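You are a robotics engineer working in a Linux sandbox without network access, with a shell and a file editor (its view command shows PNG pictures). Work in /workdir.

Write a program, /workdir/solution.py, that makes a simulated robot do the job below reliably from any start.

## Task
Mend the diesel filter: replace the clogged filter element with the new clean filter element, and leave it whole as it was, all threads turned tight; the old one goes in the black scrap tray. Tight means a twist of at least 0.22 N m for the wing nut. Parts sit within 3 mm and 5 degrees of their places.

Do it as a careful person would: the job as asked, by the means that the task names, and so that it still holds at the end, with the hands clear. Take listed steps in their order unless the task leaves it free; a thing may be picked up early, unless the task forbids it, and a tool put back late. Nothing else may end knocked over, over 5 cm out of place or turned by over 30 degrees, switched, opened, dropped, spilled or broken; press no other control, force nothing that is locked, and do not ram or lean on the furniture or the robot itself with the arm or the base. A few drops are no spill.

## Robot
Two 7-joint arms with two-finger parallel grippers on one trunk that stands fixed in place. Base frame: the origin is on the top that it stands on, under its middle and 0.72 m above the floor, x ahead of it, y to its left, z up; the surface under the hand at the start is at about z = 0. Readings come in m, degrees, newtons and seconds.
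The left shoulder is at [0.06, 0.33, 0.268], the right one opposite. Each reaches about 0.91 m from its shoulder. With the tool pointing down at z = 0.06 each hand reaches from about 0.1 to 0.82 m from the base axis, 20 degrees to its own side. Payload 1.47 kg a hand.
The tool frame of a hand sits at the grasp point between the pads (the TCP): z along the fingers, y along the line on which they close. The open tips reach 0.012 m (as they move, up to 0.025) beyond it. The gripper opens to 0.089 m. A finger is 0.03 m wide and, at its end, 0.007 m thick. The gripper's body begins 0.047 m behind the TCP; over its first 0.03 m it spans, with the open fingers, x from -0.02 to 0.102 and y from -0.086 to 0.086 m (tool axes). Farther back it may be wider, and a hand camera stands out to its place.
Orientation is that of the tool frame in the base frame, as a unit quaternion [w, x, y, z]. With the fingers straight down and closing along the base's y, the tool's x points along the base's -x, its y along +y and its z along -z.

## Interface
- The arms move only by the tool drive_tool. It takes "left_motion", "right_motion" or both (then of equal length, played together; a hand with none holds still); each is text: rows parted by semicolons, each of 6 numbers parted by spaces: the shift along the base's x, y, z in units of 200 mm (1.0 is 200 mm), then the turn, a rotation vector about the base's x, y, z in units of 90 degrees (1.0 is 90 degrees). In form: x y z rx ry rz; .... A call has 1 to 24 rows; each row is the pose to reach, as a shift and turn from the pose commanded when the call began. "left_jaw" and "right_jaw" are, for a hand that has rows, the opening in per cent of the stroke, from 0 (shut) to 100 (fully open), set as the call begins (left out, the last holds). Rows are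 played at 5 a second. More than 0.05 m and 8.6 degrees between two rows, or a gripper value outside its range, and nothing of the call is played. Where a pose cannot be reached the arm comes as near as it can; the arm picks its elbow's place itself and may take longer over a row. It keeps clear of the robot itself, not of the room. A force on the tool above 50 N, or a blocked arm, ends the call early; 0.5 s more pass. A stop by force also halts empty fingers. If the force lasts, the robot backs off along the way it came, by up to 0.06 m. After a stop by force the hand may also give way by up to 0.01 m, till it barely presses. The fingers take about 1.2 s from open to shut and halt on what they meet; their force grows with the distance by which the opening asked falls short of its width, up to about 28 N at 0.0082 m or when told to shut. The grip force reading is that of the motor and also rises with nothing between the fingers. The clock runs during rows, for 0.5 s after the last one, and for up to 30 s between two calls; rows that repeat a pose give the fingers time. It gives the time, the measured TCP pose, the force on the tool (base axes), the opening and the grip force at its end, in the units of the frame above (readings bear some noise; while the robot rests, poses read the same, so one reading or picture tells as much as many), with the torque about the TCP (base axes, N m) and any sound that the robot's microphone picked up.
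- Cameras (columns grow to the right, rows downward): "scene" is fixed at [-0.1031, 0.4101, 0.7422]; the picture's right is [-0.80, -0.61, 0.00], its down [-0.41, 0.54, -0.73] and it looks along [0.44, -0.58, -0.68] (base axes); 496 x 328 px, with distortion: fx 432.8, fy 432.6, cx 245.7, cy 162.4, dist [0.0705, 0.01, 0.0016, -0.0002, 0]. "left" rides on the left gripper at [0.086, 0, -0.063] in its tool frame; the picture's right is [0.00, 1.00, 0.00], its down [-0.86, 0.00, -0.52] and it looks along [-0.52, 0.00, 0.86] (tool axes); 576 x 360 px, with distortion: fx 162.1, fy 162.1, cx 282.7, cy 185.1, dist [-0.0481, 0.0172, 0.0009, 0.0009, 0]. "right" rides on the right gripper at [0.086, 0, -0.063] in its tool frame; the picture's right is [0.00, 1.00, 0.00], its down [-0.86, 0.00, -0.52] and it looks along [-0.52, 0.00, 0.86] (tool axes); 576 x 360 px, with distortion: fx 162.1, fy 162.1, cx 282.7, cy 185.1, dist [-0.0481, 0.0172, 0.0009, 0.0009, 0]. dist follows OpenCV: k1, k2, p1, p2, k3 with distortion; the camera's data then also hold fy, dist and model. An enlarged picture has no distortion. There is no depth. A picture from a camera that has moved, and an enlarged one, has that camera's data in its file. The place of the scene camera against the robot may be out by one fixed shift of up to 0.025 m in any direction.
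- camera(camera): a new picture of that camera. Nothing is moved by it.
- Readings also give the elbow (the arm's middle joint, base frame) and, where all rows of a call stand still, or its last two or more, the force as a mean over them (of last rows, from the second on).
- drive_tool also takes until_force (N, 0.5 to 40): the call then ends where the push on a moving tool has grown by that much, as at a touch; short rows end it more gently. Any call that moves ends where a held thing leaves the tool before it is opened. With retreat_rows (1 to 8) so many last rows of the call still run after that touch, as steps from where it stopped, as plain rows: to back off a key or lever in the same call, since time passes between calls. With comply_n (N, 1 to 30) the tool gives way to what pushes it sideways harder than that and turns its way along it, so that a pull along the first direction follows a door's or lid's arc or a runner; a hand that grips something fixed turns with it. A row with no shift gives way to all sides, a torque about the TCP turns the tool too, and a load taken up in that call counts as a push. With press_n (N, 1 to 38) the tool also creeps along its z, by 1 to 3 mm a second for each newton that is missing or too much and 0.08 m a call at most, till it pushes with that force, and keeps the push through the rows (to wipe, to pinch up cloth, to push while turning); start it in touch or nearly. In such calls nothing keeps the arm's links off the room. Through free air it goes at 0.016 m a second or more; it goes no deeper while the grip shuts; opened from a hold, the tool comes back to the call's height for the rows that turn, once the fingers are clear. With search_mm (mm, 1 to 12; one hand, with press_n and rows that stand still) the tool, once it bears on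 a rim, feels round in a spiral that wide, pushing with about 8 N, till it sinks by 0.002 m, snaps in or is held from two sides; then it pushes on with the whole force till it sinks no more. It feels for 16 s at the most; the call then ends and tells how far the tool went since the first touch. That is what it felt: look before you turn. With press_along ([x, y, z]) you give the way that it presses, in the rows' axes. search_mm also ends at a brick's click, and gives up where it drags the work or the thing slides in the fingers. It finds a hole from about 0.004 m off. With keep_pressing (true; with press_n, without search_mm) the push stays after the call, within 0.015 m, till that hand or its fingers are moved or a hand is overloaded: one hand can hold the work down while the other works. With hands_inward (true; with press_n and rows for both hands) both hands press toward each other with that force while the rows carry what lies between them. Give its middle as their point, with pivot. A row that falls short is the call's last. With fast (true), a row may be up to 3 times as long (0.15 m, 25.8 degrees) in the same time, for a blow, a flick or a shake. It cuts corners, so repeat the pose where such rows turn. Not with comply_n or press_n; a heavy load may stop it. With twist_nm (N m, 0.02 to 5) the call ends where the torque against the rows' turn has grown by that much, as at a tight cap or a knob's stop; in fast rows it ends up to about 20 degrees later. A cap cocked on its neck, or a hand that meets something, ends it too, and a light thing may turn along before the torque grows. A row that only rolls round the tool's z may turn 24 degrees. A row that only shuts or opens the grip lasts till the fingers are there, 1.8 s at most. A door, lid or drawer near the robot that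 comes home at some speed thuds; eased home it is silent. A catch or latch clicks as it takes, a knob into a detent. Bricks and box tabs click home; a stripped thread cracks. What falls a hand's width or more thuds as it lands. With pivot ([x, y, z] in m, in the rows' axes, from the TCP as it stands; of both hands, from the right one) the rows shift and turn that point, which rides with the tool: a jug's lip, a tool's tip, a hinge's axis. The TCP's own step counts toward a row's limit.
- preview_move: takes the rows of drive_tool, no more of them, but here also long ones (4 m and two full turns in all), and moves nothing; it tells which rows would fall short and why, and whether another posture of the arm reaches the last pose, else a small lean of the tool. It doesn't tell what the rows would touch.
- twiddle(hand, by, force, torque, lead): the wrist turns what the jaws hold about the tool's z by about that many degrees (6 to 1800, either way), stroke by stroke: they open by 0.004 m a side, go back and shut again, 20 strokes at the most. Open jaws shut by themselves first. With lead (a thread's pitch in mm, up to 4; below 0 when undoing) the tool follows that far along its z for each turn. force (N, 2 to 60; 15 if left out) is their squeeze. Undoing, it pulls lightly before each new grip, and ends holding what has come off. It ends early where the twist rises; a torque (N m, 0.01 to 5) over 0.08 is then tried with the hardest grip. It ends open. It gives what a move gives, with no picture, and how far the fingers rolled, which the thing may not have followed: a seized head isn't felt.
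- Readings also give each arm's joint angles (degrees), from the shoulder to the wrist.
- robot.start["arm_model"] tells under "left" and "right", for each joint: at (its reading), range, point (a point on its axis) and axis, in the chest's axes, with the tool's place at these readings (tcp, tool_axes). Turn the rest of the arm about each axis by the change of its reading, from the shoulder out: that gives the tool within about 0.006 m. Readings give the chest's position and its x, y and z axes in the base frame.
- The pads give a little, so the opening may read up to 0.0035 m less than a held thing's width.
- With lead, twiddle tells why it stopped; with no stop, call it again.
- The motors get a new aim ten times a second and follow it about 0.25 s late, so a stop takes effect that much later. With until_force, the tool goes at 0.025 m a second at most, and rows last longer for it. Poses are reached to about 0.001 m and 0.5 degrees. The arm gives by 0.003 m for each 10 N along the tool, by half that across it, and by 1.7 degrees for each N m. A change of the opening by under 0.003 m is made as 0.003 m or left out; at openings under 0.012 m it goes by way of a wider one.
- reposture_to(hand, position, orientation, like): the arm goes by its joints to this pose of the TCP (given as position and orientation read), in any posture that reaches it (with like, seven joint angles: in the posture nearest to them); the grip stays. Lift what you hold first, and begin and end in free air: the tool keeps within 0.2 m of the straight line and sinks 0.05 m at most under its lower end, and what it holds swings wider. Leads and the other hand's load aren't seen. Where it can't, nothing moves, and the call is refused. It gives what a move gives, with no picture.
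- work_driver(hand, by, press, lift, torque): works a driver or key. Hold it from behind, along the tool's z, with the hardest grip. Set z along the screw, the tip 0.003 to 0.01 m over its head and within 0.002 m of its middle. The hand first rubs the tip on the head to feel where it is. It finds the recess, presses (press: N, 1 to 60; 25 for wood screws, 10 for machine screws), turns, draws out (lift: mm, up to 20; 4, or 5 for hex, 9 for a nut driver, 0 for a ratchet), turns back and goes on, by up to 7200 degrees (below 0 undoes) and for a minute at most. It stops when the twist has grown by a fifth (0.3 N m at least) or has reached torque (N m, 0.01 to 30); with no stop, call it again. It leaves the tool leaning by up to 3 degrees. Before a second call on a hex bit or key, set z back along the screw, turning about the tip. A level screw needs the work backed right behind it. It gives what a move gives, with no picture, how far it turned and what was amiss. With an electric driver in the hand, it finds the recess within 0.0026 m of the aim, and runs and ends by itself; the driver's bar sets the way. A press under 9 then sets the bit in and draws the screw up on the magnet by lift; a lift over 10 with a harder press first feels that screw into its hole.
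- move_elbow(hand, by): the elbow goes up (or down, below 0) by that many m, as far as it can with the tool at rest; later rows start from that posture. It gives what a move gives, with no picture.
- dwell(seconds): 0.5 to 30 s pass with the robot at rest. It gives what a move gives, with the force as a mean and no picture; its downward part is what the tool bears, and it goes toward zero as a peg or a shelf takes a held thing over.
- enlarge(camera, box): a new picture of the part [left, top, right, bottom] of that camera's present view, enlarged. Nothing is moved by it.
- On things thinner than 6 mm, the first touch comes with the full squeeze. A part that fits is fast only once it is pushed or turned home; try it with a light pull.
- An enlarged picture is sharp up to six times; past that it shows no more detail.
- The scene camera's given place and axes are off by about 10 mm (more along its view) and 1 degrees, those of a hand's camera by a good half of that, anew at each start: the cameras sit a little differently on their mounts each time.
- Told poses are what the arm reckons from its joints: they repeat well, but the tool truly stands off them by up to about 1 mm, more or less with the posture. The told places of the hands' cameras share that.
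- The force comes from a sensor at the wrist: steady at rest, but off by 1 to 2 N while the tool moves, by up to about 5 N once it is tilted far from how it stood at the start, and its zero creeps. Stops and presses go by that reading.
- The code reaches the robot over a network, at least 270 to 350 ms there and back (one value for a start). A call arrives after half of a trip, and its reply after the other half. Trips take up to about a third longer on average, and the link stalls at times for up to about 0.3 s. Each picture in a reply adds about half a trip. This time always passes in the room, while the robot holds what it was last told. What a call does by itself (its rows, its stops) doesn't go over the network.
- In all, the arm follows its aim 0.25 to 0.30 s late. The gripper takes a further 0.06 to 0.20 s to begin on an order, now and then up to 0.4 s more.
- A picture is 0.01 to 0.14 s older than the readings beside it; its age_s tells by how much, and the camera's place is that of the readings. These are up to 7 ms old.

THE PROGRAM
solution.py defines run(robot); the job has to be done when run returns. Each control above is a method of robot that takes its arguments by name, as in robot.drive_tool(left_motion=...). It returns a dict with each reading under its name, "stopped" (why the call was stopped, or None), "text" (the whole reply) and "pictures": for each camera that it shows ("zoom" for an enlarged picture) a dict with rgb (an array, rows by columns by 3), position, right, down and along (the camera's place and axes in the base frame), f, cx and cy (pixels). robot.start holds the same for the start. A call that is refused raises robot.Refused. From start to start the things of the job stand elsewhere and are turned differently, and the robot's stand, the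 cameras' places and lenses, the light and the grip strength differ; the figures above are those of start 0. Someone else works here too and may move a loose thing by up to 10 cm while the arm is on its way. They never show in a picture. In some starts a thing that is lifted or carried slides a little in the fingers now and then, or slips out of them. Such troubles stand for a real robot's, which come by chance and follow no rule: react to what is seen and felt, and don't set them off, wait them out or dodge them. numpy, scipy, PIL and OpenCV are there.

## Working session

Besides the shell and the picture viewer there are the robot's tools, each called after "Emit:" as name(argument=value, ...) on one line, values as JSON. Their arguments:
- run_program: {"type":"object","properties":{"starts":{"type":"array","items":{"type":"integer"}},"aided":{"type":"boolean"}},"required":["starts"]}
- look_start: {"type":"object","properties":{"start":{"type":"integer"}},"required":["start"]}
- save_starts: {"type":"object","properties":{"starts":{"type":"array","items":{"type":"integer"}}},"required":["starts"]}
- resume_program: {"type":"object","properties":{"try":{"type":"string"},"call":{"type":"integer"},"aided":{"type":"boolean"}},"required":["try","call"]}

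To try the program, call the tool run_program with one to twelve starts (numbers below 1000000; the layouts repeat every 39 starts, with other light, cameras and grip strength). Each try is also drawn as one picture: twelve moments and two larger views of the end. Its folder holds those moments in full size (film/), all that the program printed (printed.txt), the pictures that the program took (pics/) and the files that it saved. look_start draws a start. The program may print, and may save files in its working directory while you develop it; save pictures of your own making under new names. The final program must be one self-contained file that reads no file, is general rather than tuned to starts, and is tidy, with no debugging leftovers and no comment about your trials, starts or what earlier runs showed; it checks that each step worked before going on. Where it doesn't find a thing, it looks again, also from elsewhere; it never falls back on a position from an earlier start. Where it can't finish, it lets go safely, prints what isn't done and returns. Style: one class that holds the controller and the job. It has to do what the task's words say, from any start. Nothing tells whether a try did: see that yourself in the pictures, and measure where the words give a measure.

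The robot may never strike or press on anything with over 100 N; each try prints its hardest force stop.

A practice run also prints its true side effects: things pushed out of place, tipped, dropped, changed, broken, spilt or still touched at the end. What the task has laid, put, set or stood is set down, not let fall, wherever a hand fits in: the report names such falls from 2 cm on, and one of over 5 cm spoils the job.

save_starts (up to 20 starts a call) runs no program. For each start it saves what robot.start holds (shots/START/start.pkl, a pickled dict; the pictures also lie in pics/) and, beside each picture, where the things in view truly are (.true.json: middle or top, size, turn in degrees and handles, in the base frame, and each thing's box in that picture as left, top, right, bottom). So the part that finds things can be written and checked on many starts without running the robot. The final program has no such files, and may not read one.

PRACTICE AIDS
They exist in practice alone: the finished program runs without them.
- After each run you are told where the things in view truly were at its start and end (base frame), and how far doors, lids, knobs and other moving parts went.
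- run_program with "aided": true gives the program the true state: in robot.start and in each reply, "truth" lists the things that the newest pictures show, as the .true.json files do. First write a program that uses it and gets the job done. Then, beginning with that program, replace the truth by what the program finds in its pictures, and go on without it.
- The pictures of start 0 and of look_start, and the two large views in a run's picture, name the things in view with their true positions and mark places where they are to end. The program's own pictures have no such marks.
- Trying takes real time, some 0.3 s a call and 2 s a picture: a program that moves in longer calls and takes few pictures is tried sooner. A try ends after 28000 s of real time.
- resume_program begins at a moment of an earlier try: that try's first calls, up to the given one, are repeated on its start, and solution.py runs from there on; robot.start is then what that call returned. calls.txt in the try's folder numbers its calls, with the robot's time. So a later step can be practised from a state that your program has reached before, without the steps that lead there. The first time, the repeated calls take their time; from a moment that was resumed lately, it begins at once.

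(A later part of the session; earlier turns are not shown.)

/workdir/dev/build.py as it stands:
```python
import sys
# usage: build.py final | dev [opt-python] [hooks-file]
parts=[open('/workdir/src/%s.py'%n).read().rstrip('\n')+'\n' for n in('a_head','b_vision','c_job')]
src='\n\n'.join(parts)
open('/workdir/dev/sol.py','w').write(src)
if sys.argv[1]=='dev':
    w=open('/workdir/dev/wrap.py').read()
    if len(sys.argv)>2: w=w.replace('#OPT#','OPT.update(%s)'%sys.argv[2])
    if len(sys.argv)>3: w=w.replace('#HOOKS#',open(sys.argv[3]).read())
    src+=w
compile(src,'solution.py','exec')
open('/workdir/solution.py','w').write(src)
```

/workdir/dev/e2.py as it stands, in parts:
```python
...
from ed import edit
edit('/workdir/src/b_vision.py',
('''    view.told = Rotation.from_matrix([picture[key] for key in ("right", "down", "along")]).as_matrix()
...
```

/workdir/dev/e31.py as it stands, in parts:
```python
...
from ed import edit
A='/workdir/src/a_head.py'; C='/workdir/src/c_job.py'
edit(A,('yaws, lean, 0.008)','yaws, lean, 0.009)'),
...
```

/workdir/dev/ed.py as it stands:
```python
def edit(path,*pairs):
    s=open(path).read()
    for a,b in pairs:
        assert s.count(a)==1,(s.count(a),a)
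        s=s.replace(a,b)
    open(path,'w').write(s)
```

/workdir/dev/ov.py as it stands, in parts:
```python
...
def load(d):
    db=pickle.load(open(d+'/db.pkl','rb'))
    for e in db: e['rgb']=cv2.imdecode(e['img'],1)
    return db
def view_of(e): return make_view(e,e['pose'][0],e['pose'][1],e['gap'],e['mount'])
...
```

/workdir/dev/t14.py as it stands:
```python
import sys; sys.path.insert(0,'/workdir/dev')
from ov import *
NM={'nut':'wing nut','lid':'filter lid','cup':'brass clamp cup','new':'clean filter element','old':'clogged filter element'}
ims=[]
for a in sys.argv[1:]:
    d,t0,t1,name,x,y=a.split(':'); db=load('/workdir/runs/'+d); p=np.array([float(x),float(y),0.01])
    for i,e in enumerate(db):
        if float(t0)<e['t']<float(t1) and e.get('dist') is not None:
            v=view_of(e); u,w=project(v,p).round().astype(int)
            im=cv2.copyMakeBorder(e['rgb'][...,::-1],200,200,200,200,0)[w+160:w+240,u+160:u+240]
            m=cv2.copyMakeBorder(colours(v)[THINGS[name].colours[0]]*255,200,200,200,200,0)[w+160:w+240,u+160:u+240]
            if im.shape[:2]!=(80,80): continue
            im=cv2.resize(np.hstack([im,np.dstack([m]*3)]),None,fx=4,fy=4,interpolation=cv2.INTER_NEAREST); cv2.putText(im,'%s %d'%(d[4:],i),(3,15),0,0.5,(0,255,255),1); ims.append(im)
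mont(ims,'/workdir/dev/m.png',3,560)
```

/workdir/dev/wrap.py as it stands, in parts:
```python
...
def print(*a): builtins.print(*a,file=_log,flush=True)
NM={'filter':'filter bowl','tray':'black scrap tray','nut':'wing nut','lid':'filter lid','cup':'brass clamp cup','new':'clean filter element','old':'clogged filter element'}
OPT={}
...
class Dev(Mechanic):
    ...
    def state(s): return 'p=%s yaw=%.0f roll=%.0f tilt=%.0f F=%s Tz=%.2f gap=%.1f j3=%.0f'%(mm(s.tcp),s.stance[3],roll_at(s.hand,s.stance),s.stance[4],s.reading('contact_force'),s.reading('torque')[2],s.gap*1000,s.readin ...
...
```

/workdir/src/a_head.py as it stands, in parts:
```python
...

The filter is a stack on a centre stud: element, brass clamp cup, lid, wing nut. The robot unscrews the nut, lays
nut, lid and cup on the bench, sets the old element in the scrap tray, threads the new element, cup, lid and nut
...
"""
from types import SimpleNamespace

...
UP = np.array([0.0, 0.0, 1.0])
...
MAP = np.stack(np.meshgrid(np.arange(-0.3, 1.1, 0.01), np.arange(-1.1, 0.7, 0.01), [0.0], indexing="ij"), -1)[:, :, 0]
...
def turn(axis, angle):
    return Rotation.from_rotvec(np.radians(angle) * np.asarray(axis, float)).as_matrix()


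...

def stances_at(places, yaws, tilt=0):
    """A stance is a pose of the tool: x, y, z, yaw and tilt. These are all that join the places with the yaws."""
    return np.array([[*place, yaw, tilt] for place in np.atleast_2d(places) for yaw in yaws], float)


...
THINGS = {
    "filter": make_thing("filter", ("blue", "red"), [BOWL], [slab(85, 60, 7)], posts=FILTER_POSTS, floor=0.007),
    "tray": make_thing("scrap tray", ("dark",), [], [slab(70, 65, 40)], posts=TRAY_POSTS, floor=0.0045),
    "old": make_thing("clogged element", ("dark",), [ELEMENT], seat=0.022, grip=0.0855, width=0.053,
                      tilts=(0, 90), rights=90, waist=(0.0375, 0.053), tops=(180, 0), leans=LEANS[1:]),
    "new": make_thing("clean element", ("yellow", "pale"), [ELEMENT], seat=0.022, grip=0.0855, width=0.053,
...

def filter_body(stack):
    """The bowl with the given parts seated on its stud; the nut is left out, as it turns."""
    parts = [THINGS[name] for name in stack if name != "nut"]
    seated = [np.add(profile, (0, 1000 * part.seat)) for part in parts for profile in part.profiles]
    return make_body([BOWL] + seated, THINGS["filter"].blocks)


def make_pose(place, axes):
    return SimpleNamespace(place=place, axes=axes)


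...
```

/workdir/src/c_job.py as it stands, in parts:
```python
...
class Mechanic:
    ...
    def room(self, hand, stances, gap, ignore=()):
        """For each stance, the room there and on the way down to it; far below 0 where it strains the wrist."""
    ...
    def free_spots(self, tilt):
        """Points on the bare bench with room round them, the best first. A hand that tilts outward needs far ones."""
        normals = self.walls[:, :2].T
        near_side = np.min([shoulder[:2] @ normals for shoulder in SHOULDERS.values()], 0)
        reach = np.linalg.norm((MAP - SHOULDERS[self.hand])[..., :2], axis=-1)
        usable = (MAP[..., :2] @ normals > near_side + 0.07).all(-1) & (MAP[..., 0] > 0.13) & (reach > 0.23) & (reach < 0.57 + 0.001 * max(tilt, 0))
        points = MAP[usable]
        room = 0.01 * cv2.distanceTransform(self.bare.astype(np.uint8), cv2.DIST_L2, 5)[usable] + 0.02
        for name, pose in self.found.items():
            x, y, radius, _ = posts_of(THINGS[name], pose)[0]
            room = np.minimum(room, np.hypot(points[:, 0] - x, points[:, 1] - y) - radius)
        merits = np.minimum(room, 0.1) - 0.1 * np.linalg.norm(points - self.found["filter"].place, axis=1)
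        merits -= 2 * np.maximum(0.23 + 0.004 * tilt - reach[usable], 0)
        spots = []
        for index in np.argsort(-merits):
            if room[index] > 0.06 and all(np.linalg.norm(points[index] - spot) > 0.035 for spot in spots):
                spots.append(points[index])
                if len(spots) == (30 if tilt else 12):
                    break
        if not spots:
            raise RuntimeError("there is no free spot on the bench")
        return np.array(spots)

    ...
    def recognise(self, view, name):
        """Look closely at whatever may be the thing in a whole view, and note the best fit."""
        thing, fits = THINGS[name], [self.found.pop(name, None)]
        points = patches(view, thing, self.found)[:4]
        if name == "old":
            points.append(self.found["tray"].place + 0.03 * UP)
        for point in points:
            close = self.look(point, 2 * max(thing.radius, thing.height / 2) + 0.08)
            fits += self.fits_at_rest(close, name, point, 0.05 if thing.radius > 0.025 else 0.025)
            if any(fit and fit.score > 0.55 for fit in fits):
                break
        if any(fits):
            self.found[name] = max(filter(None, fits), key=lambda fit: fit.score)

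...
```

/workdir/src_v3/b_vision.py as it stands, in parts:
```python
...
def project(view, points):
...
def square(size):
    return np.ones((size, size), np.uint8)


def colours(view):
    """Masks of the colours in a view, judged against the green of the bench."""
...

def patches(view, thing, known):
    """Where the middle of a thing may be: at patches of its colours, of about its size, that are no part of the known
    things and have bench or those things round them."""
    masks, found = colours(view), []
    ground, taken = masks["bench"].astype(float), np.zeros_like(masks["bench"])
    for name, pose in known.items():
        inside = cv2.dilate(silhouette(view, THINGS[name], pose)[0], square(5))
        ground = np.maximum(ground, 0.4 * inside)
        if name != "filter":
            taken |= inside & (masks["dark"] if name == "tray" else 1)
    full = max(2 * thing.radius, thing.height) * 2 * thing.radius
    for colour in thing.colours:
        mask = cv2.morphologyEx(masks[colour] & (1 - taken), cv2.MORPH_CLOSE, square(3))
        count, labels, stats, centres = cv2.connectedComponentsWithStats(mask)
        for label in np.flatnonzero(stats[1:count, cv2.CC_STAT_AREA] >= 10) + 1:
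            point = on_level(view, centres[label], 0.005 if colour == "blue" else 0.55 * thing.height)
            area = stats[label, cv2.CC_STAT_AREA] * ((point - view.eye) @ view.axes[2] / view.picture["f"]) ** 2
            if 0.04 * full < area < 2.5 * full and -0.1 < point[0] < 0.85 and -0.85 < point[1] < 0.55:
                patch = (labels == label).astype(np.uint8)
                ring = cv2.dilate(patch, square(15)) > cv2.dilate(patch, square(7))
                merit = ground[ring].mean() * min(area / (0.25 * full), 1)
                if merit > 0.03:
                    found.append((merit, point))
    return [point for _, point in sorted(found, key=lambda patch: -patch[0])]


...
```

```bash
cd /workdir && python3 dev/t14.py 024_start3:419:545:nut:0.125:-0.001 024_start0:336:350:nut:0.266:-0.064; grep -E "^ (4[0-9][0-9]|5[0-5][0-9]) .*fit.* nut" runs/024_start3/log.txt | cut -c1-120 | awk '{print $3,$5,$6,$8,$9,$10}' | tr '\n' ';' | cut -c1-2500
```

```text
fit[42] ok s=0.52 [318.2 -136.5 -0.0];fit[43] NO s=0.10 [195.6 -31.1 138.1];fit[43] NO s=0.17 [201.9 -28.1 158.0];fit[45] NO s=0.15 [270.9 220.6 0.0];fit[45] ok s=0.36 [242.6 211.0 9.0];fit[45] NO s=0.28 [241.7 227.2 14.1];fit[46] NO s=0.11 [206.8 -61.7 0.0];fit[46] NO s=0.23 [217.1 -94.5 9.0];fit[46] NO s=0.20 [214.9 -57.4 14.1];fit[48] NO s=0.14 [491.6 157.9 0.0];fit[48] NO s=0.22 [483.2 161.3 9.0];fit[48] NO s=0.20 [508.7 133.3 14.1];fit[49] NO s=0.11 [277.3 190.2 0.0];fit[49] NO s=0.17 [280.0 196.1 9.0];fit[49] NO s=0.18 [277.9 211.6 14.1];fit[50] NO s=0.15 [158.5 -66.7 7.0];fit[50] NO s=0.32 [141.1 -85.1 16.0];fit[50] NO s=0.37 [137.0 -99.5 21.1];fit[51] NO s=0.15 [198.5 45.1 0.0];fit[51] NO s=0.24 [211.5 59.8 9.0];fit[51] NO s=0.19 [221.4 59.7 14.1];fit[53] NO s=0.13 [269.6 -236.3 0.0];fit[53] NO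 s=0.25 [278.3 -239.9 9.0];fit[53] NO s=0.33 [274.8 -217.7 17.3];fit[54] NO s=0.13 [248.9 -63.6 0.0];fit[54] NO s=0.17 [268.7 -54.6 9.0];fit[54] NO s=0.32 [234.7 -44.1 14.1];fit[56] NO s=0.08 [284.0 204.0 0.0];fit[56] NO s=0.34 [255.6 196.9 9.0];fit[56] NO s=0.32 [276.7 233.8 14.1];fit[57] NO s=0.19 [157.5 -35.3 7.0];fit[57] NO s=0.36 [166.9 -17.1 16.0];fit[57] NO s=0.24 [131.9 -31.2 21.1];fit[59] NO s=0.13 [228.0 -79.3 0.0];fit[59] NO s=0.23 [201.3 -66.8 9.0];fit[59] NO s=0.30 [221.8 -100.2 14.1];fit[63] NO s=0.00 [269.3 225.8 0.0];fit[63] NO s=0.00 [246.4 226.5 9.0];fit[63] NO s=0.01 [231.0 219.7 14.1];fit[64] NO s=0.14 [195.6 -31.1 137.9];fit[64] NO s=0.17 [193.6 -35.1 131.0];fit[66] NO s=0.12 [201.7 -74.9 0.0];fit[66] NO s=0.25 [214.2 -96.8 9.0];fit[66] NO s=0.20 [206.9 -65.2 14.1];fit[68] NO s=0.16 [491.1 157.9 0.0];fit[68] NO s=0.24 [495.3 148.8 9.0];fit[68] NO s=0.27 [512.6 131.6 14.1];fit[70] NO s=0.13 [272.9 -234.2 0.0];fit[70] NO s=0.25 [278.4 -239.0 9.0];fit[70] NO s=0.20 [273.2 -218.0 14.1];fit[71] NO s=0.15 [280.5 -36.1 0.0];fit[71] NO s=0.16 [280.8 -42.6 9.0];fit[71] NO s=0.28 [242.2 -38.5 14.1];fit[73] NO s=0.18 [293.6 -21.8 7.0];fit[73] NO s=0.24 [281.8 -37.3 16.0];fit[73] NO s=0.25 [289.5 -22.2 21.1];fit[74] NO s=0.19 [156.5 -35.7 7.0];fit[74] NO s=0.37 [165.2 -17.4 16.0];fit[74] NO s=0.24 [170.8 -49.3 21.1];
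```

View /workdir/dev/m.png

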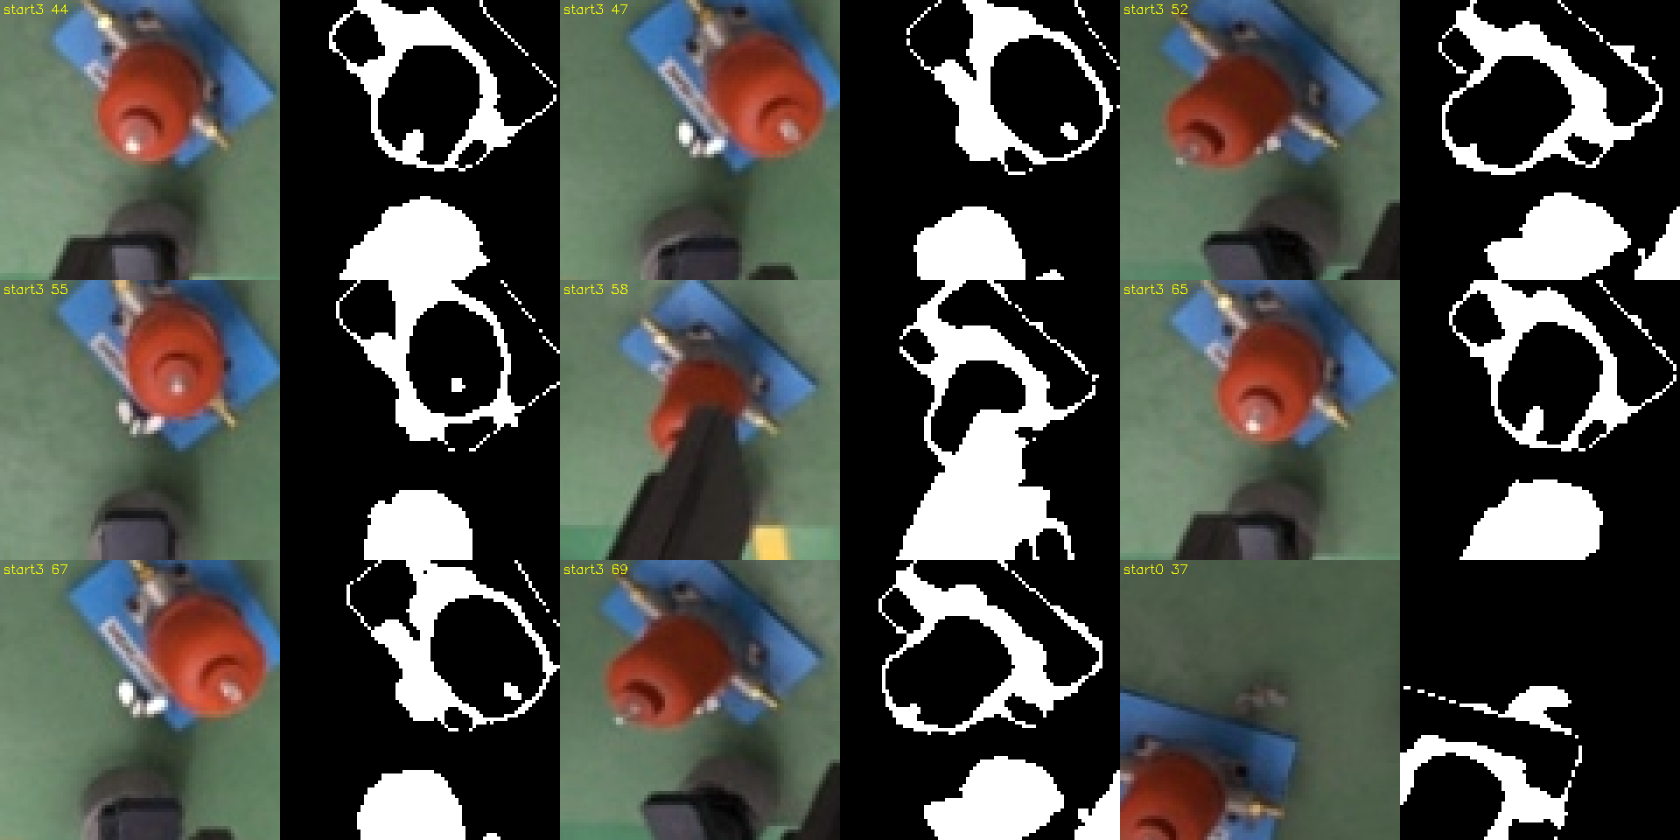

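```bash
cd /workdir && cat > dev/e32.py <<'EOF'
import sys; sys.path.insert(0,'/workdir/dev')
from ed import edit
B='/workdir/src/b_vision.py'; C='/workdir/src/c_job.py'
edit(B,
('''def patches(view, thing, known):
    """Where the middle of a thing may be: at patches of its colours, of about its size, that are no part of the known
    things and have bench or those things round them."""
    masks, found = colours(view), []
    ground, taken = masks["bench"].astype(float), np.zeros_like(masks["bench"])
''','''def patches(view, thing, known, covered):
    """Where the middle of a thing may be: at patches of its colours, of about its size, that are no part of the known
    things and have bench or those things round them. A second pass cuts out the covered points of the bench, which
    parts a thing from a like-coloured one that it has fallen against."""
    masks, found = colours(view), []
    ground, taken, cut = masks["bench"].astype(float), np.zeros_like(masks["bench"]), np.zeros_like(masks["bench"])
    columns, rows = np.clip(project(view, covered), 0, view.size - 1).round().astype(int).T
    cut[rows, columns] = 1
'''),
('''    for colour in thing.colours:
        mask = cv2.morphologyEx(masks[colour] & (1 - taken), cv2.MORPH_CLOSE, square(3))
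''','''    for colour, left_out in product(thing.colours, (taken, taken | cv2.dilate(cut, square(5)))):
        mask = cv2.morphologyEx(masks[colour] & (1 - left_out), cv2.MORPH_CLOSE, square(3))
'''),
('''    return [point for _, point in sorted(found, key=lambda patch: -patch[0])]
''','''    return spread_out([point for _, point in sorted(found, key=lambda patch: -patch[0])], thing.radius, 6)
'''))
edit('/workdir/src/a_head.py',('from types import','from itertools import product\nfrom types import'),
('''def stances_at(''','''def spread_out(points, distance, count):
    """The first so many of the points, leaving out those within that distance of an earlier one."""
    kept = []
    for point in points:
        if len(kept) < count and all(np.linalg.norm(point - other) > distance for other in kept):
            kept.append(point)
    return kept


def stances_at('''))
edit(C,
('''        points = patches(view, thing, self.found)[:4]
        if name == "old":
            points.append(self.found["tray"].place + 0.03 * UP)
''','''        points = patches(view, thing, self.found, MAP[~self.bare])
        if name in HIDING_PLACES:
            under, places = HIDING_PLACES[name]
            points += list(self.found[under].place + places @ self.found[under].axes.T)
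'''),
('''        spots = []
        for index in np.argsort(-merits):
            if room[index] > 0.06 and all(np.linalg.norm(points[index] - spot) > 0.035 for spot in spots):
                spots.append(points[index])
                if len(spots) == (30 if tilt else 12):
                    break
        if not spots:''','''        order = np.argsort(-merits)
        spots = spread_out(points[order][room[order] > 0.06], 0.035, 30 if tilt else 12)
        if not spots:'''))
edit('/workdir/src/a_head.py',('''

def filter_body(''','''# Where a part does not stand out by its colour: on which thing, and at which points of it.
HIDING_PLACES = {"old": ("tray", np.array([(0, 0, 0.03)])),
                 "nut": ("filter", np.array([(x, y, 0.018) for x in (-0.045, 0.045) for y in (-0.04, 0.04)]))}


def filter_body('''))
EOF
python3 dev/e32.py; python3 dev/build.py dev; cat > dev/t15.py <<'EOF'
import sys,glob,re; sys.path.insert(0,'/workdir/dev')
from ov import *
NM={'nut':'wing nut','lid':'filter lid','cup':'brass clamp cup','new':'clean filter element','old':'clogged filter element','filter':'filter bowl','tray':'black scrap tray'}
for d in sorted(glob.glob('/workdir/runs/02[2-9]_*')):
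    try: db=load(d); st=pickle.load(open(d+'/state.pkl','rb'))
    except Exception: continue
    log=open(d+'/log.txt').read()
    lies=[(float(t),n) for t,n in re.findall(r'^ *(\d+) #\d+ +LIES (\w+)',log,re.M)]
    out={}
    for e in db:
        if e.get('dist') is None: continue
        l=[x for x in lies if x[0]<e['t']]
        if not l: continue
        t0,name=l[-1]; t=e['truth'].get(NM[name])
        if not t: continue
        known={k:make_pose(np.r_[e['truth'][NM[k]]['centre'][:2],0],turn(UP,e['truth'][NM[k]]['yaw'])) for k in NM if k!=name and k not in e['stack'] and NM[k] in e['truth']}
        pts=patches(view_of(e),THINGS[name],known,MAP[~st['bare']])
        r=[i for i,p in enumerate(pts) if abs(p-t['centre'])[:2].max()<(0.05 if THINGS[name].radius>0.025 else 0.025)]
        out.setdefault((name,t0,tuple(t['centre'][:2])),[]).append(str(r[0]) if r else '-')
    print(d[14:],{k:''.join(v) for k,v in out.items()})
EOF
python3 dev/t15.py
```

```text
022_start0 {('nut', 334.0, (0.302, -0.084)): '1'}
022_start10 {('cup', 434.0, (0.319, 0.047)): '0'}
022_start15 {('cup', 413.0, (0.262, 0.046)): '0'}
022_start16 {('new', 100.0, (0.47, -0.127)): '1', ('new', 146.0, (0.44, -0.345)): '0'}
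022_start21 {('new', 460.0, (0.319, 0.118)): '0'}
022_start29 {('old', 445.0, (0.283, -0.09)): '0000000000001000000000001'}
022_start3 {('nut', 421.0, (0.293, -0.12)): '0', ('nut', 421.0, (0.245, -0.146)): '0'}
022_start36 {('old', 479.0, (0.381, 0.024)): '0', ('old', 561.0, (0.395, 0.015)): '0', ('old', 561.0, (0.387, -0.27)): '------------------'}
022_start4 {('nut', 330.0, (0.301, 0.118)): '0', ('nut', 330.0, (0.292, 0.121)): '0101100101000110'}
022_start5 {('lid', 373.0, (0.468, 0.087)): '0'}
022_start7 {}
022_start8 {('cup', 419.0, (0.42, 0.007)): '0', ('cup', 470.0, (0.301, 0.241)): '0'}
023_start0 {}
023_start15 {}
024_start0 {('nut', 335.0, (0.266, -0.064)): '2', ('nut', 872.0, (0.502, 0.202)): '1', ('nut', 1016.0, (0.403, 0.094)): '0', ('nut', 1133.0, (0.521, -0.135)): '-1--0-11--0--1--0-'}
024_start10 {('cup', 543.0, (0.217, 0.066)): '0', ('cup', 627.0, (0.429, 0.049)): '0', ('cup', 678.0, (0.314, -0.048)): '0', ('cup', 771.0, (0.278, -0.063)): '0', ('cup', 916.0, (0.36, -0.099)): '0', ('cup', 970.0, (0.248, -0.14)): '0'}
024_start11 {('lid', 388.0, (0.298, -0.121)): '0', ('lid', 388.0, (0.302, -0.598)): '0'}
024_start15 {}
024_start16 {('new', 128.0, (0.478, -0.136)): '0', ('new', 177.0, (0.467, -0.556)): '0', ('new', 177.0, (0.334, -0.342)): '1'}
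024_start21 {('new', 469.0, (0.322, 0.121)): '0', ('new', 469.0, (0.28, 0.159)): '0000'}
024_start29 {('old', 476.0, (0.36, -0.076)): '0', ('old', 476.0, (0.336, -0.087)): '0'}
024_start3 {('nut', 333.0, (0.402, -0.105)): '0', ('nut', 377.0, (0.318, -0.136)): '0', ('nut', 418.0, (0.125, -0.001)): '01-0-01-0-01-0-01-0--1-0-'}
024_start4 {('nut', 326.0, (0.235, 0.231)): '0', ('nut', 374.0, (0.278, 0.135)): '0', ('nut', 425.0, (0.195, 0.234)): '0'}
024_start5 {('lid', 385.0, (0.386, 0.039)): '0', ('lid', 385.0, (0.13, 0.133)): '0000'}
024_start7 {('nut', 368.0, (0.473, 0.046)): '0'}
024_start8 {('cup', 466.0, (0.448, -0.014)): '0', ('cup', 535.0, (0.244, 0.132)): '0'}
```

```bash
cd /workdir && sed -i 's/if s.readings\[.clock.\]>1300: break/if s.readings["clock"]>1100: break/' dev/h_drop.py && python3 dev/build.py dev "dict(jpg=1,main='test',seed=100,plan={0:('nut',[1,2,1,2,0,1]),3:('nut',[2,1,2,1,0,1]),4:('nut',[1,0,2,1,2,1]),7:('nut',[0,1,2,1,2,1]),8:('cup',[2,1,2,1,2]),15:('cup',[1,2,1,2,0]),5:('lid',[2,2,1,2]),11:('lid',[2,1,2,2]),19:('lid',[1,2,2,2]),16:('new',[2,1,2,2,1]),21:('new',[2,1,2,2,1]),29:('old',[1])})" dev/h_drop.py && python3 -c "import ast;ast.parse(open('solution.py').read())"
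```

```text
(no output)
```

Emit:
run_program(starts=[0,3,4,7,8,15,5,11,19,16,21,29], aided=true)

```text
start 0: the program ran to its end; ended at 1056 s after 515 calls; force stops 0; side effects: none; picture: runs/025_start0/film.png
truly, at the start (base frame, m): filter bowl middle [0.197, 0.002, 0.076], turned -107.0 degrees; clean filter element middle [0.344, 0.205, 0.038], turned 158.0 degrees; filter lid middle [0.197, 0.002, 0.091], turned -107.0 degrees; wing nut middle [0.197, 0.002, 0.147], turned -107.0 degrees; scrap top [0.273, -0.27, 0.004], turned -109.0 degrees; leaflet middle [0.632, -0.092, 0.133], turned -88.0 degrees; black scrap tray middle [0.273, -0.27, 0.02], turned -109.0 degrees
truly, at the end (base frame, m): filter bowl middle [0.197, 0.002, 0.076], turned -107.0 degrees; clean filter element middle [0.344, 0.205, 0.038], turned 158.0 degrees; filter lid middle [0.197, 0.002, 0.091], turned -107.0 degrees; wing nut middle [0.4, -0.009, 0.012], turned -127.0 degrees; scrap top [0.273, -0.27, 0.004], turned -109.0 degrees; leaflet middle [0.632, -0.092, 0.133], turned -88.0 degrees; black scrap tray middle [0.273, -0.27, 0.02], turned -109.0 degrees

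start 3: the program ran to its end; ended at 706 s after 325 calls; force stops 0; side effects: none; picture: runs/025_start3/film.png
truly, at the start (base frame, m): filter bowl middle [0.196, -0.031, 0.076], turned -140.0 degrees; clean filter element middle [0.286, 0.177, 0.038], turned -66.0 degrees; filter lid middle [0.196, -0.031, 0.091], turned -140.0 degrees; wing nut middle [0.196, -0.031, 0.147], turned -140.0 degrees; scrap top [0.249, -0.294, 0.004], turned -85.0 degrees; black scrap tray middle [0.249, -0.294, 0.02], turned -85.0 degrees; leaflet middle [0.623, -0.004, 0.133], turned -75.0 degrees
truly, at the end (base frame, m): filter bowl middle [0.196, -0.031, 0.076], turned -140.0 degrees; clean filter element middle [0.286, 0.177, 0.038], turned -66.0 degrees; filter lid middle [0.196, -0.031, 0.091], turned -140.0 degrees; wing nut middle [0.148, 0.223, 0.009], turned -128.0 degrees; scrap top [0.249, -0.294, 0.004], turned -85.0 degrees

start 4: the program ran to its end; ended at 1056 s after 480 calls; force stops 0; side effects: ff nut is still touched; picture: runs/025_start4/film.png
truly, at the start (base frame, m): filter bowl middle [0.162, 0.014, 0.076], turned -106.0 degrees; clean filter element middle [0.347, 0.088, 0.038], turned -55.0 degrees; filter lid middle [0.162, 0.014, 0.091], turned -106.0 degrees; wing nut middle [0.162, 0.014, 0.147], turned -106.0 degrees; scrap top [0.369, -0.241, 0.004], turned -99.0 degrees; black scrap tray middle [0.369, -0.241, 0.02], turned -99.0 degrees; leaflet middle [0.63, 0.038, 0.133], turned -106.0 degrees
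truly, at the end (base frame, m): filter bowl middle [0.166, 0.023, 0.076], turned -100.0 degrees; clean filter element middle [0.347, 0.093, 0.038], turned -57.0 degrees; filter lid middle [0.167, 0.023, 0.091], turned -100.0 degrees; wing nut middle [0.16, -0.195, 0.194], turned 103.0 degrees; scrap top [0.369, -0.241, 0.004], turned -99.0 degrees; black scrap tray middle [0.369, -0.241, 0.02], turned -99.0 degrees

start 7: the program ran to its end; ended at 517 s after 267 calls; force stops 0; side effects: none; picture: runs/025_start7/film.png
truly, at the start (base frame, m): filter bowl middle [0.236, -0.167, 0.076], turned -5.0 degrees; clean filter element middle [0.196, 0.006, 0.038], turned 75.0 degrees; filter lid middle [0.236, -0.167, 0.091], turned -5.0 degrees; wing nut middle [0.236, -0.167, 0.147], turned -5.0 degrees; scrap top [0.325, -0.495, 0.004], turned -119.0 degrees; leaflet middle [0.583, -0.311, 0.133], turned -106.0 degrees; black scrap tray middle [0.325, -0.495, 0.02], turned -119.0 degrees
truly, at the end (base frame, m): filter bowl middle [0.235, -0.167, 0.076], turned -5.0 degrees; clean filter element middle [0.196, 0.006, 0.038], turned 75.0 degrees; filter lid middle [0.235, -0.167, 0.091], turned -5.0 degrees; wing nut middle [0.198, 0.147, 0.009], turned 31.0 degrees; scrap top [0.325, -0.495, 0.004], turned -119.0 degrees

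start 8: the program ran to its end; ended at 1148 s after 550 calls; force stops 0; side effects: ff cup was dropped, not set down; picture: runs/025_start8/film.png
truly, at the start (base frame, m): filter bowl middle [0.195, 0.075, 0.076], turned -64.0 degrees; clean filter element middle [0.37, 0.116, 0.038], turned 147.0 degrees; filter lid middle [0.195, 0.075, 0.091], turned -64.0 degrees; wing nut middle [0.195, 0.075, 0.147], turned -64.0 degrees; scrap top [0.222, -0.18, 0.004], turned -60.0 degrees; leaflet middle [0.588, 0.024, 0.133], turned -109.0 degrees; black scrap tray middle [0.222, -0.18, 0.02], turned -60.0 degrees
truly, at the end (base frame, m): filter bowl middle [0.195, 0.075, 0.076], turned -64.0 degrees; clean filter element middle [0.37, 0.116, 0.038], turned 147.0 degrees; brass clamp cup middle [0.33, -0.381, 0.008], turned -81.0 degrees; filter lid middle [0.401, -0.26, 0.045], turned -132.0 degrees; wing nut middle [0.351, -0.039, 0.012], turned -125.0 degrees; clogged filter element middle [0.195, 0.075, 0.06], turned -64.0 degrees; scrap top [0.222, -0.18, 0.004], turned -60.0 degrees; black scrap tray middle [0.222, -0.18, 0.02], turned -60.0 degrees

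start 15: the program ran to its end; ended at 958 s after 473 calls; force stops 0; side effects: ff cup is still touched; ff cup was dropped, not set down; picture: runs/025_start15/film.png
truly, at the start (base frame, m): filter bowl middle [0.171, -0.006, 0.076], turned -134.0 degrees; clean filter element middle [0.335, 0.15, 0.038], turned 2.0 degrees; filter lid middle [0.171, -0.006, 0.091], turned -134.0 degrees; wing nut middle [0.171, -0.006, 0.147], turned -134.0 degrees; scrap top [0.254, -0.297, 0.004], turned -94.0 degrees; leaflet middle [0.571, 0.079, 0.133], turned -96.0 degrees; black scrap tray middle [0.254, -0.297, 0.02], turned -94.0 degrees
truly, at the end (base frame, m): filter bowl middle [0.171, -0.006, 0.076], turned -134.0 degrees; clean filter element middle [0.335, 0.149, 0.038], turned 2.0 degrees; brass clamp cup middle [0.174, 0.204, 0.197], turned -114.0 degrees; filter lid middle [0.43, -0.209, 0.045], turned 164.0 degrees; wing nut middle [0.339, -0.119, 0.012], turned -128.0 degrees; clogged filter element middle [0.171, -0.006, 0.06], turned -134.0 degrees; scrap top [0.254, -0.297, 0.004], turned -94.0 degrees; leaflet middle [0.571, 0.079, 0.133], turned -96.0 degrees

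start 5: the program ran to its end; ended at 442 s after 255 calls; force stops 0; side effects: none; picture: runs/025_start5/film.png
truly, at the start (base frame, m): filter bowl middle [0.196, -0.139, 0.076], turned -92.0 degrees; clean filter element middle [0.215, 0.03, 0.038], turned -29.0 degrees; filter lid middle [0.196, -0.139, 0.091], turned -92.0 degrees; wing nut middle [0.196, -0.139, 0.147], turned -92.0 degrees; scrap top [0.319, -0.341, 0.004], turned -60.0 degrees; leaflet middle [0.586, -0.134, 0.133], turned -76.0 degrees; black scrap tray middle [0.319, -0.341, 0.02], turned -60.0 degrees
truly, at the end (base frame, m): filter bowl middle [0.196, -0.139, 0.076], turned -92.0 degrees; clean filter element middle [0.215, 0.03, 0.038], turned -29.0 degrees; brass clamp cup middle [0.196, -0.139, 0.105], turned -92.0 degrees; filter lid middle [0.494, -0.017, 0.041], turned 46.0 degrees; wing nut middle [0.34, 0.01, 0.012], turned -139.0 degrees; clogged filter element middle [0.196, -0.139, 0.06], turned -92.0 degrees; scrap top [0.319, -0.341, 0.004], turned -60.0 degrees; leaflet middle [0.632, -0.123, 0.133], turned -83.0 degrees; black scrap tray middle [0.319, -0.341, 0.02], turned -60.0 degrees

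start 11: the program ran to its end; ended at 914 s after 481 calls; force stops 0; side effects: none; picture: runs/025_start11/film.png
truly, at the start (base frame, m): filter bowl middle [0.212, -0.012, 0.076], turned -74.0 degrees; clean filter element middle [0.161, 0.148, 0.038], turned -39.0 degrees; filter lid middle [0.212, -0.012, 0.091], turned -74.0 degrees; wing nut middle [0.212, -0.012, 0.147], turned -74.0 degrees; scrap top [0.241, -0.246, 0.004], turned -59.0 degrees; leaflet middle [0.555, -0.101, 0.133], turned -89.0 degrees; black scrap tray middle [0.241, -0.246, 0.02], turned -59.0 degrees
truly, at the end (base frame, m): filter bowl middle [0.212, -0.012, 0.076], turned -74.0 degrees; clean filter element middle [0.161, 0.148, 0.038], turned -39.0 degrees; brass clamp cup middle [0.212, -0.012, 0.105], turned -76.0 degrees; filter lid middle [0.348, -0.177, 0.042], turned 118.0 degrees; wing nut middle [0.361, 0.13, 0.012], turned -143.0 degrees; clogged filter element middle [0.212, -0.012, 0.06], turned -75.0 degrees; scrap top [0.208, -0.272, 0.004], turned -41.0 degrees; leaflet middle [0.555, -0.101, 0.133], turned -89.0 degrees

start 19: the program ran to its end; ended at 545 s after 262 calls; force stops 0; side effects: none; picture: runs/025_start19/film.png
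truly, at the start (base frame, m): filter bowl middle [0.252, -0.278, 0.076], turned -44.0 degrees; clean filter element middle [0.269, -0.06, 0.038], turned -133.0 degrees; filter lid middle [0.252, -0.278, 0.091], turned -44.0 degrees; wing nut middle [0.252, -0.278, 0.147], turned -44.0 degrees; scrap top [0.448, -0.471, 0.004], turned -53.0 degrees; black scrap tray middle [0.448, -0.471, 0.02], turned -53.0 degrees; leaflet middle [0.563, -0.041, 0.133], turned -65.0 degrees
truly, at the end (base frame, m): filter bowl middle [0.252, -0.278, 0.076], turned -44.0 degrees; clean filter element middle [0.268, -0.061, 0.038], turned -132.0 degrees; brass clamp cup middle [0.252, -0.278, 0.105], turned -44.0 degrees; filter lid middle [0.088, 0.039, 0.036], turned 9.0 degrees; wing nut middle [0.46, -0.281, 0.012], turned -24.0 degrees; clogged filter element middle [0.252, -0.278, 0.06], turned -44.0 degrees; scrap top [0.448, -0.471, 0.004], turned -53.0 degrees

start 16: the program ran to its end; ended at 122 s after 80 calls; force stops 0; side effects: none; picture: runs/025_start16/film.png
truly, at the start (base frame, m): filter bowl middle [0.291, -0.255, 0.076], turned -135.0 degrees; clean filter element middle [0.221, -0.08, 0.038], turned -107.0 degrees; filter lid middle [0.291, -0.255, 0.091], turned -135.0 degrees; wing nut middle [0.291, -0.255, 0.147], turned -135.0 degrees; scrap top [0.236, -0.474, 0.004], turned -81.0 degrees; leaflet middle [0.629, -0.318, 0.133], turned -95.0 degrees; black scrap tray middle [0.236, -0.474, 0.02], turned -81.0 degrees
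truly, at the end (base frame, m): filter bowl middle [0.291, -0.255, 0.076], turned -135.0 degrees; clean filter element middle [0.285, -0.054, 0.038], turned -96.0 degrees; filter lid middle [0.291, -0.255, 0.091], turned -135.0 degrees; wing nut middle [0.291, -0.255, 0.147], turned -135.0 degrees; scrap top [0.236, -0.474, 0.004], turned -81.0 degrees; leaflet middle [0.629, -0.318, 0.133], turned -95.0 degrees

start 21: the program ran to its end; ended at 426 s after 236 calls; force stops 0; side effects: ff element was dropped, not set down; picture: runs/025_start21/film.png
truly, at the start (base frame, m): filter bowl middle [0.181, -0.02, 0.076], turned -89.0 degrees; clean filter element middle [0.199, 0.153, 0.038], turned 100.0 degrees; filter lid middle [0.181, -0.02, 0.091], turned -89.0 degrees; wing nut middle [0.181, -0.02, 0.147], turned -89.0 degrees; scrap top [0.252, -0.232, 0.004], turned -118.0 degrees; leaflet middle [0.517, -0.095, 0.133], turned -73.0 degrees; black scrap tray middle [0.252, -0.232, 0.02], turned -118.0 degrees
truly, at the end (base frame, m): filter bowl middle [0.181, -0.02, 0.076], turned -89.0 degrees; clean filter element middle [0.24, 0.181, 0.038], turned 106.0 degrees; filter lid middle [0.181, -0.02, 0.091], turned -89.0 degrees; wing nut middle [0.181, -0.02, 0.147], turned -89.0 degrees; scrap top [0.252, -0.232, 0.004], turned -118.0 degrees

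start 29: the program ran to its end; ended at 495 s after 262 calls; force stops 0; side effects: none; picture: runs/025_start29/film.png
truly, at the start (base frame, m): filter bowl middle [0.221, 0.056, 0.076], turned -108.0 degrees; clean filter element middle [0.406, 0.138, 0.038], turned 87.0 degrees; filter lid middle [0.221, 0.056, 0.091], turned -108.0 degrees; wing nut middle [0.221, 0.056, 0.147], turned -108.0 degrees; scrap top [0.206, -0.189, 0.004], turned -117.0 degrees; leaflet middle [0.692, -0.115, 0.133], turned -89.0 degrees
truly, at the end (base frame, m): filter bowl middle [0.221, 0.056, 0.076], turned -108.0 degrees; clean filter element middle [0.406, 0.138, 0.038], turned 87.0 degrees; brass clamp cup middle [0.421, -0.179, 0.008], turned -145.0 degrees; filter lid middle [0.481, 0.03, 0.045], turned -128.0 degrees; wing nut middle [0.39, -0.059, 0.012], turned -130.0 degrees; clogged filter element middle [0.247, -0.187, 0.031], turned -46.0 degrees; scrap top [0.215, -0.194, 0.004], turned -119.0 degrees; black scrap tray middle [0.215, -0.194, 0.02], turned -119.0 degrees
```

```bash
cd /workdir && for d in runs/025_*; do echo "== $d"; grep -E "LIES|RECOVERED|FAIL|STOP|KEY|Error| hold " $d/log.txt | grep -v "hold fitting" | sed -E 's/ p=\[.*//; s/#[0-9]+ +//; s/; the commanded.*//' | cut -c1-125 | head -48; done | cut -c1-125 > dev/o.txt; wc -l dev/o.txt; awk '/^==/{n++} n<=4' dev/o.txt
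```

```text
251 dev/o.txt
== runs/025_start0
 333 KEY heard thud
 333 LIES nut ([0.265, 0.125, 0.012], 180, 67.0, '[68.7 122.7 12.0]')
 411 RECOVERED
 418 KEY heard thud
 418 LIES nut ([0.247, 0.099, 0.009], 90, -120.0, '[50.7 96.7 9.0]')
 453 hold moving [252.5 98.2 52.4] roll -144 tilt 33 release 33 merit -2.0
 519 hold righting [387.8 76.3 22.1] roll -88 tilt -1 release 60 merit 31.1
 591 RECOVERED
 604 KEY heard thud
 604 LIES nut ([0.35, 0.091, 0.008], 122, -91.0, '[153.7 88.7 8.0]')
 614 hold moving [347.4 98.7 36.3] roll 146 tilt -20 release -20 merit -0.5
 660 hold righting [406.5 34.8 24.1] roll -11 tilt 0 release 60 merit 35.0
 724 RECOVERED
 737 KEY heard thud
 737 LIES nut ([0.454, 0.039, 0.009], 90, -159.0, '[257.7 36.7 9.0]')
 749 hold righting [454.3 35.2 24.1] roll 111 tilt 0 release 60 merit 5.8
 826 RECOVERED
 840 KEY heard thud
 840 LIES nut ([0.402, 0.05, 0.012], 180, -166.0, '[205.7 47.7 12.0]')
 918 RECOVERED
 926 KEY heard thud
 926 LIES nut ([0.257, 0.148, 0.009], 90, -129.0, '[60.7 145.7 9.0]')
 937 hold righting [255.3 150.4 24.1] roll -73 tilt 0 release 60 merit 4.8
1030 RECOVERED
== runs/025_start11
 384 KEY heard thud
 384 LIES lid ([0.183, -0.131, 0.035], 94, -92.0, '[-29.4 -119.3 35.0]')
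 398 hold righting [181.1 -129.4 41.0] roll 75 tilt -23 release 60 merit -0.3
 470 RECOVERED
 488 LIES lid ([0.272, 0.059, 0.038], 102, -18.0, '[59.6 70.7 38.0]')
 503 hold righting [272.4 57.5 48.8] roll 17 tilt -32 release 60 merit 15.7
 580 RECOVERED
 594 KEY heard thud
 594 LIES lid ([0.348, -0.175, 0.042], 134, 117.0, '[135.6 -163.3 42.0]')
 632 FAIL put_on the lid is not to be seen
 670 FAIL put_on the lid is not to be seen
 710 FAIL put_on the lid is not to be seen
 750 FAIL put_on the lid is not to be seen
 791 FAIL put_on the lid is not to be seen
 832 FAIL put_on the lid is not to be seen
 872 FAIL put_on the lid is not to be seen
 912 FAIL put_on the lid is not to be seen
    s.attempt(s.get,name); s.say('RECOVERED')
    raise RuntimeError(f"the {THINGS[name].label} is not to be seen")
RuntimeError: the lid is not to be seen
== runs/025_start15
 397 LIES cup ([0.265, 0.071, 0.008], 180, 95.0, '[94.3 76.9 8.0]')
 407 hold moving [267.4 72.9 37.5] roll -147 tilt 33 release 33 merit -2.5
 455 hold righting [351.7 38.5 24.7] roll 2 tilt 0 release 57 merit 32.5
 497 hold righting [541.5 -355.8 24.7] roll -3 tilt 0 release 57 merit 35.0
 517 STOP stopped in row 3 (right hand): the held thing left the tool
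 517 FAIL pick_up the part has slipped from the fingers
 537 hold righting [540.8 -350.0 28.6] roll 53 tilt -23 release 60 merit 35.0
 545 hold righting [540.4 -350.4 24.7] roll -2 tilt 0 release 57 merit 35.0
 580 hold righting [516.0 -355.6 28.6] roll 11 tilt -23 release 60 merit 35.0
 648 RECOVERED
 660 KEY heard thud
 660 LIES cup ([0.175, 0.194, 0.008], 180, 148.0, '[4.3 199.9 8.0]')
 674 hold righting [174.7 195.2 24.7] roll 98 tilt 0 release 57 merit 26.8
 732 hold righting [513.4 -362.2 27.5] roll -4 tilt 0 release 47 merit 35.0
 742 hold righting [515.7 -362.1 28.6] roll -4 tilt -23 release 60 merit 35.0
 808 RECOVERED
 818 KEY heard thud
 818 LIES cup ([0.265, -0.061, 0.014], 122, 83.0, '[94.3 -55.1 14.0]')
 828 hold moving [268.6 -60.7 36.9] roll 82 tilt -20 release -20 merit -2.4
 873 hold righting [225.5 170.9 28.6] roll 31 tilt -23 release 60 merit 4.4
 943 RECOVERED
 958 KEY right hand out of reach, approached as far as the arm can row 11 (row 11: the arm would meet the other arm; short by
    raise RuntimeError(stopped or "the arm could not follow its way")
RuntimeError: the arm could not follow its way
== runs/025_start16
 122 KEY heard thud
 122 STOP stopped in row 4 (right hand): the held thing left the tool
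    raise RuntimeError("the part has slipped from the fingers")
RuntimeError: the part has slipped from the fingers
```

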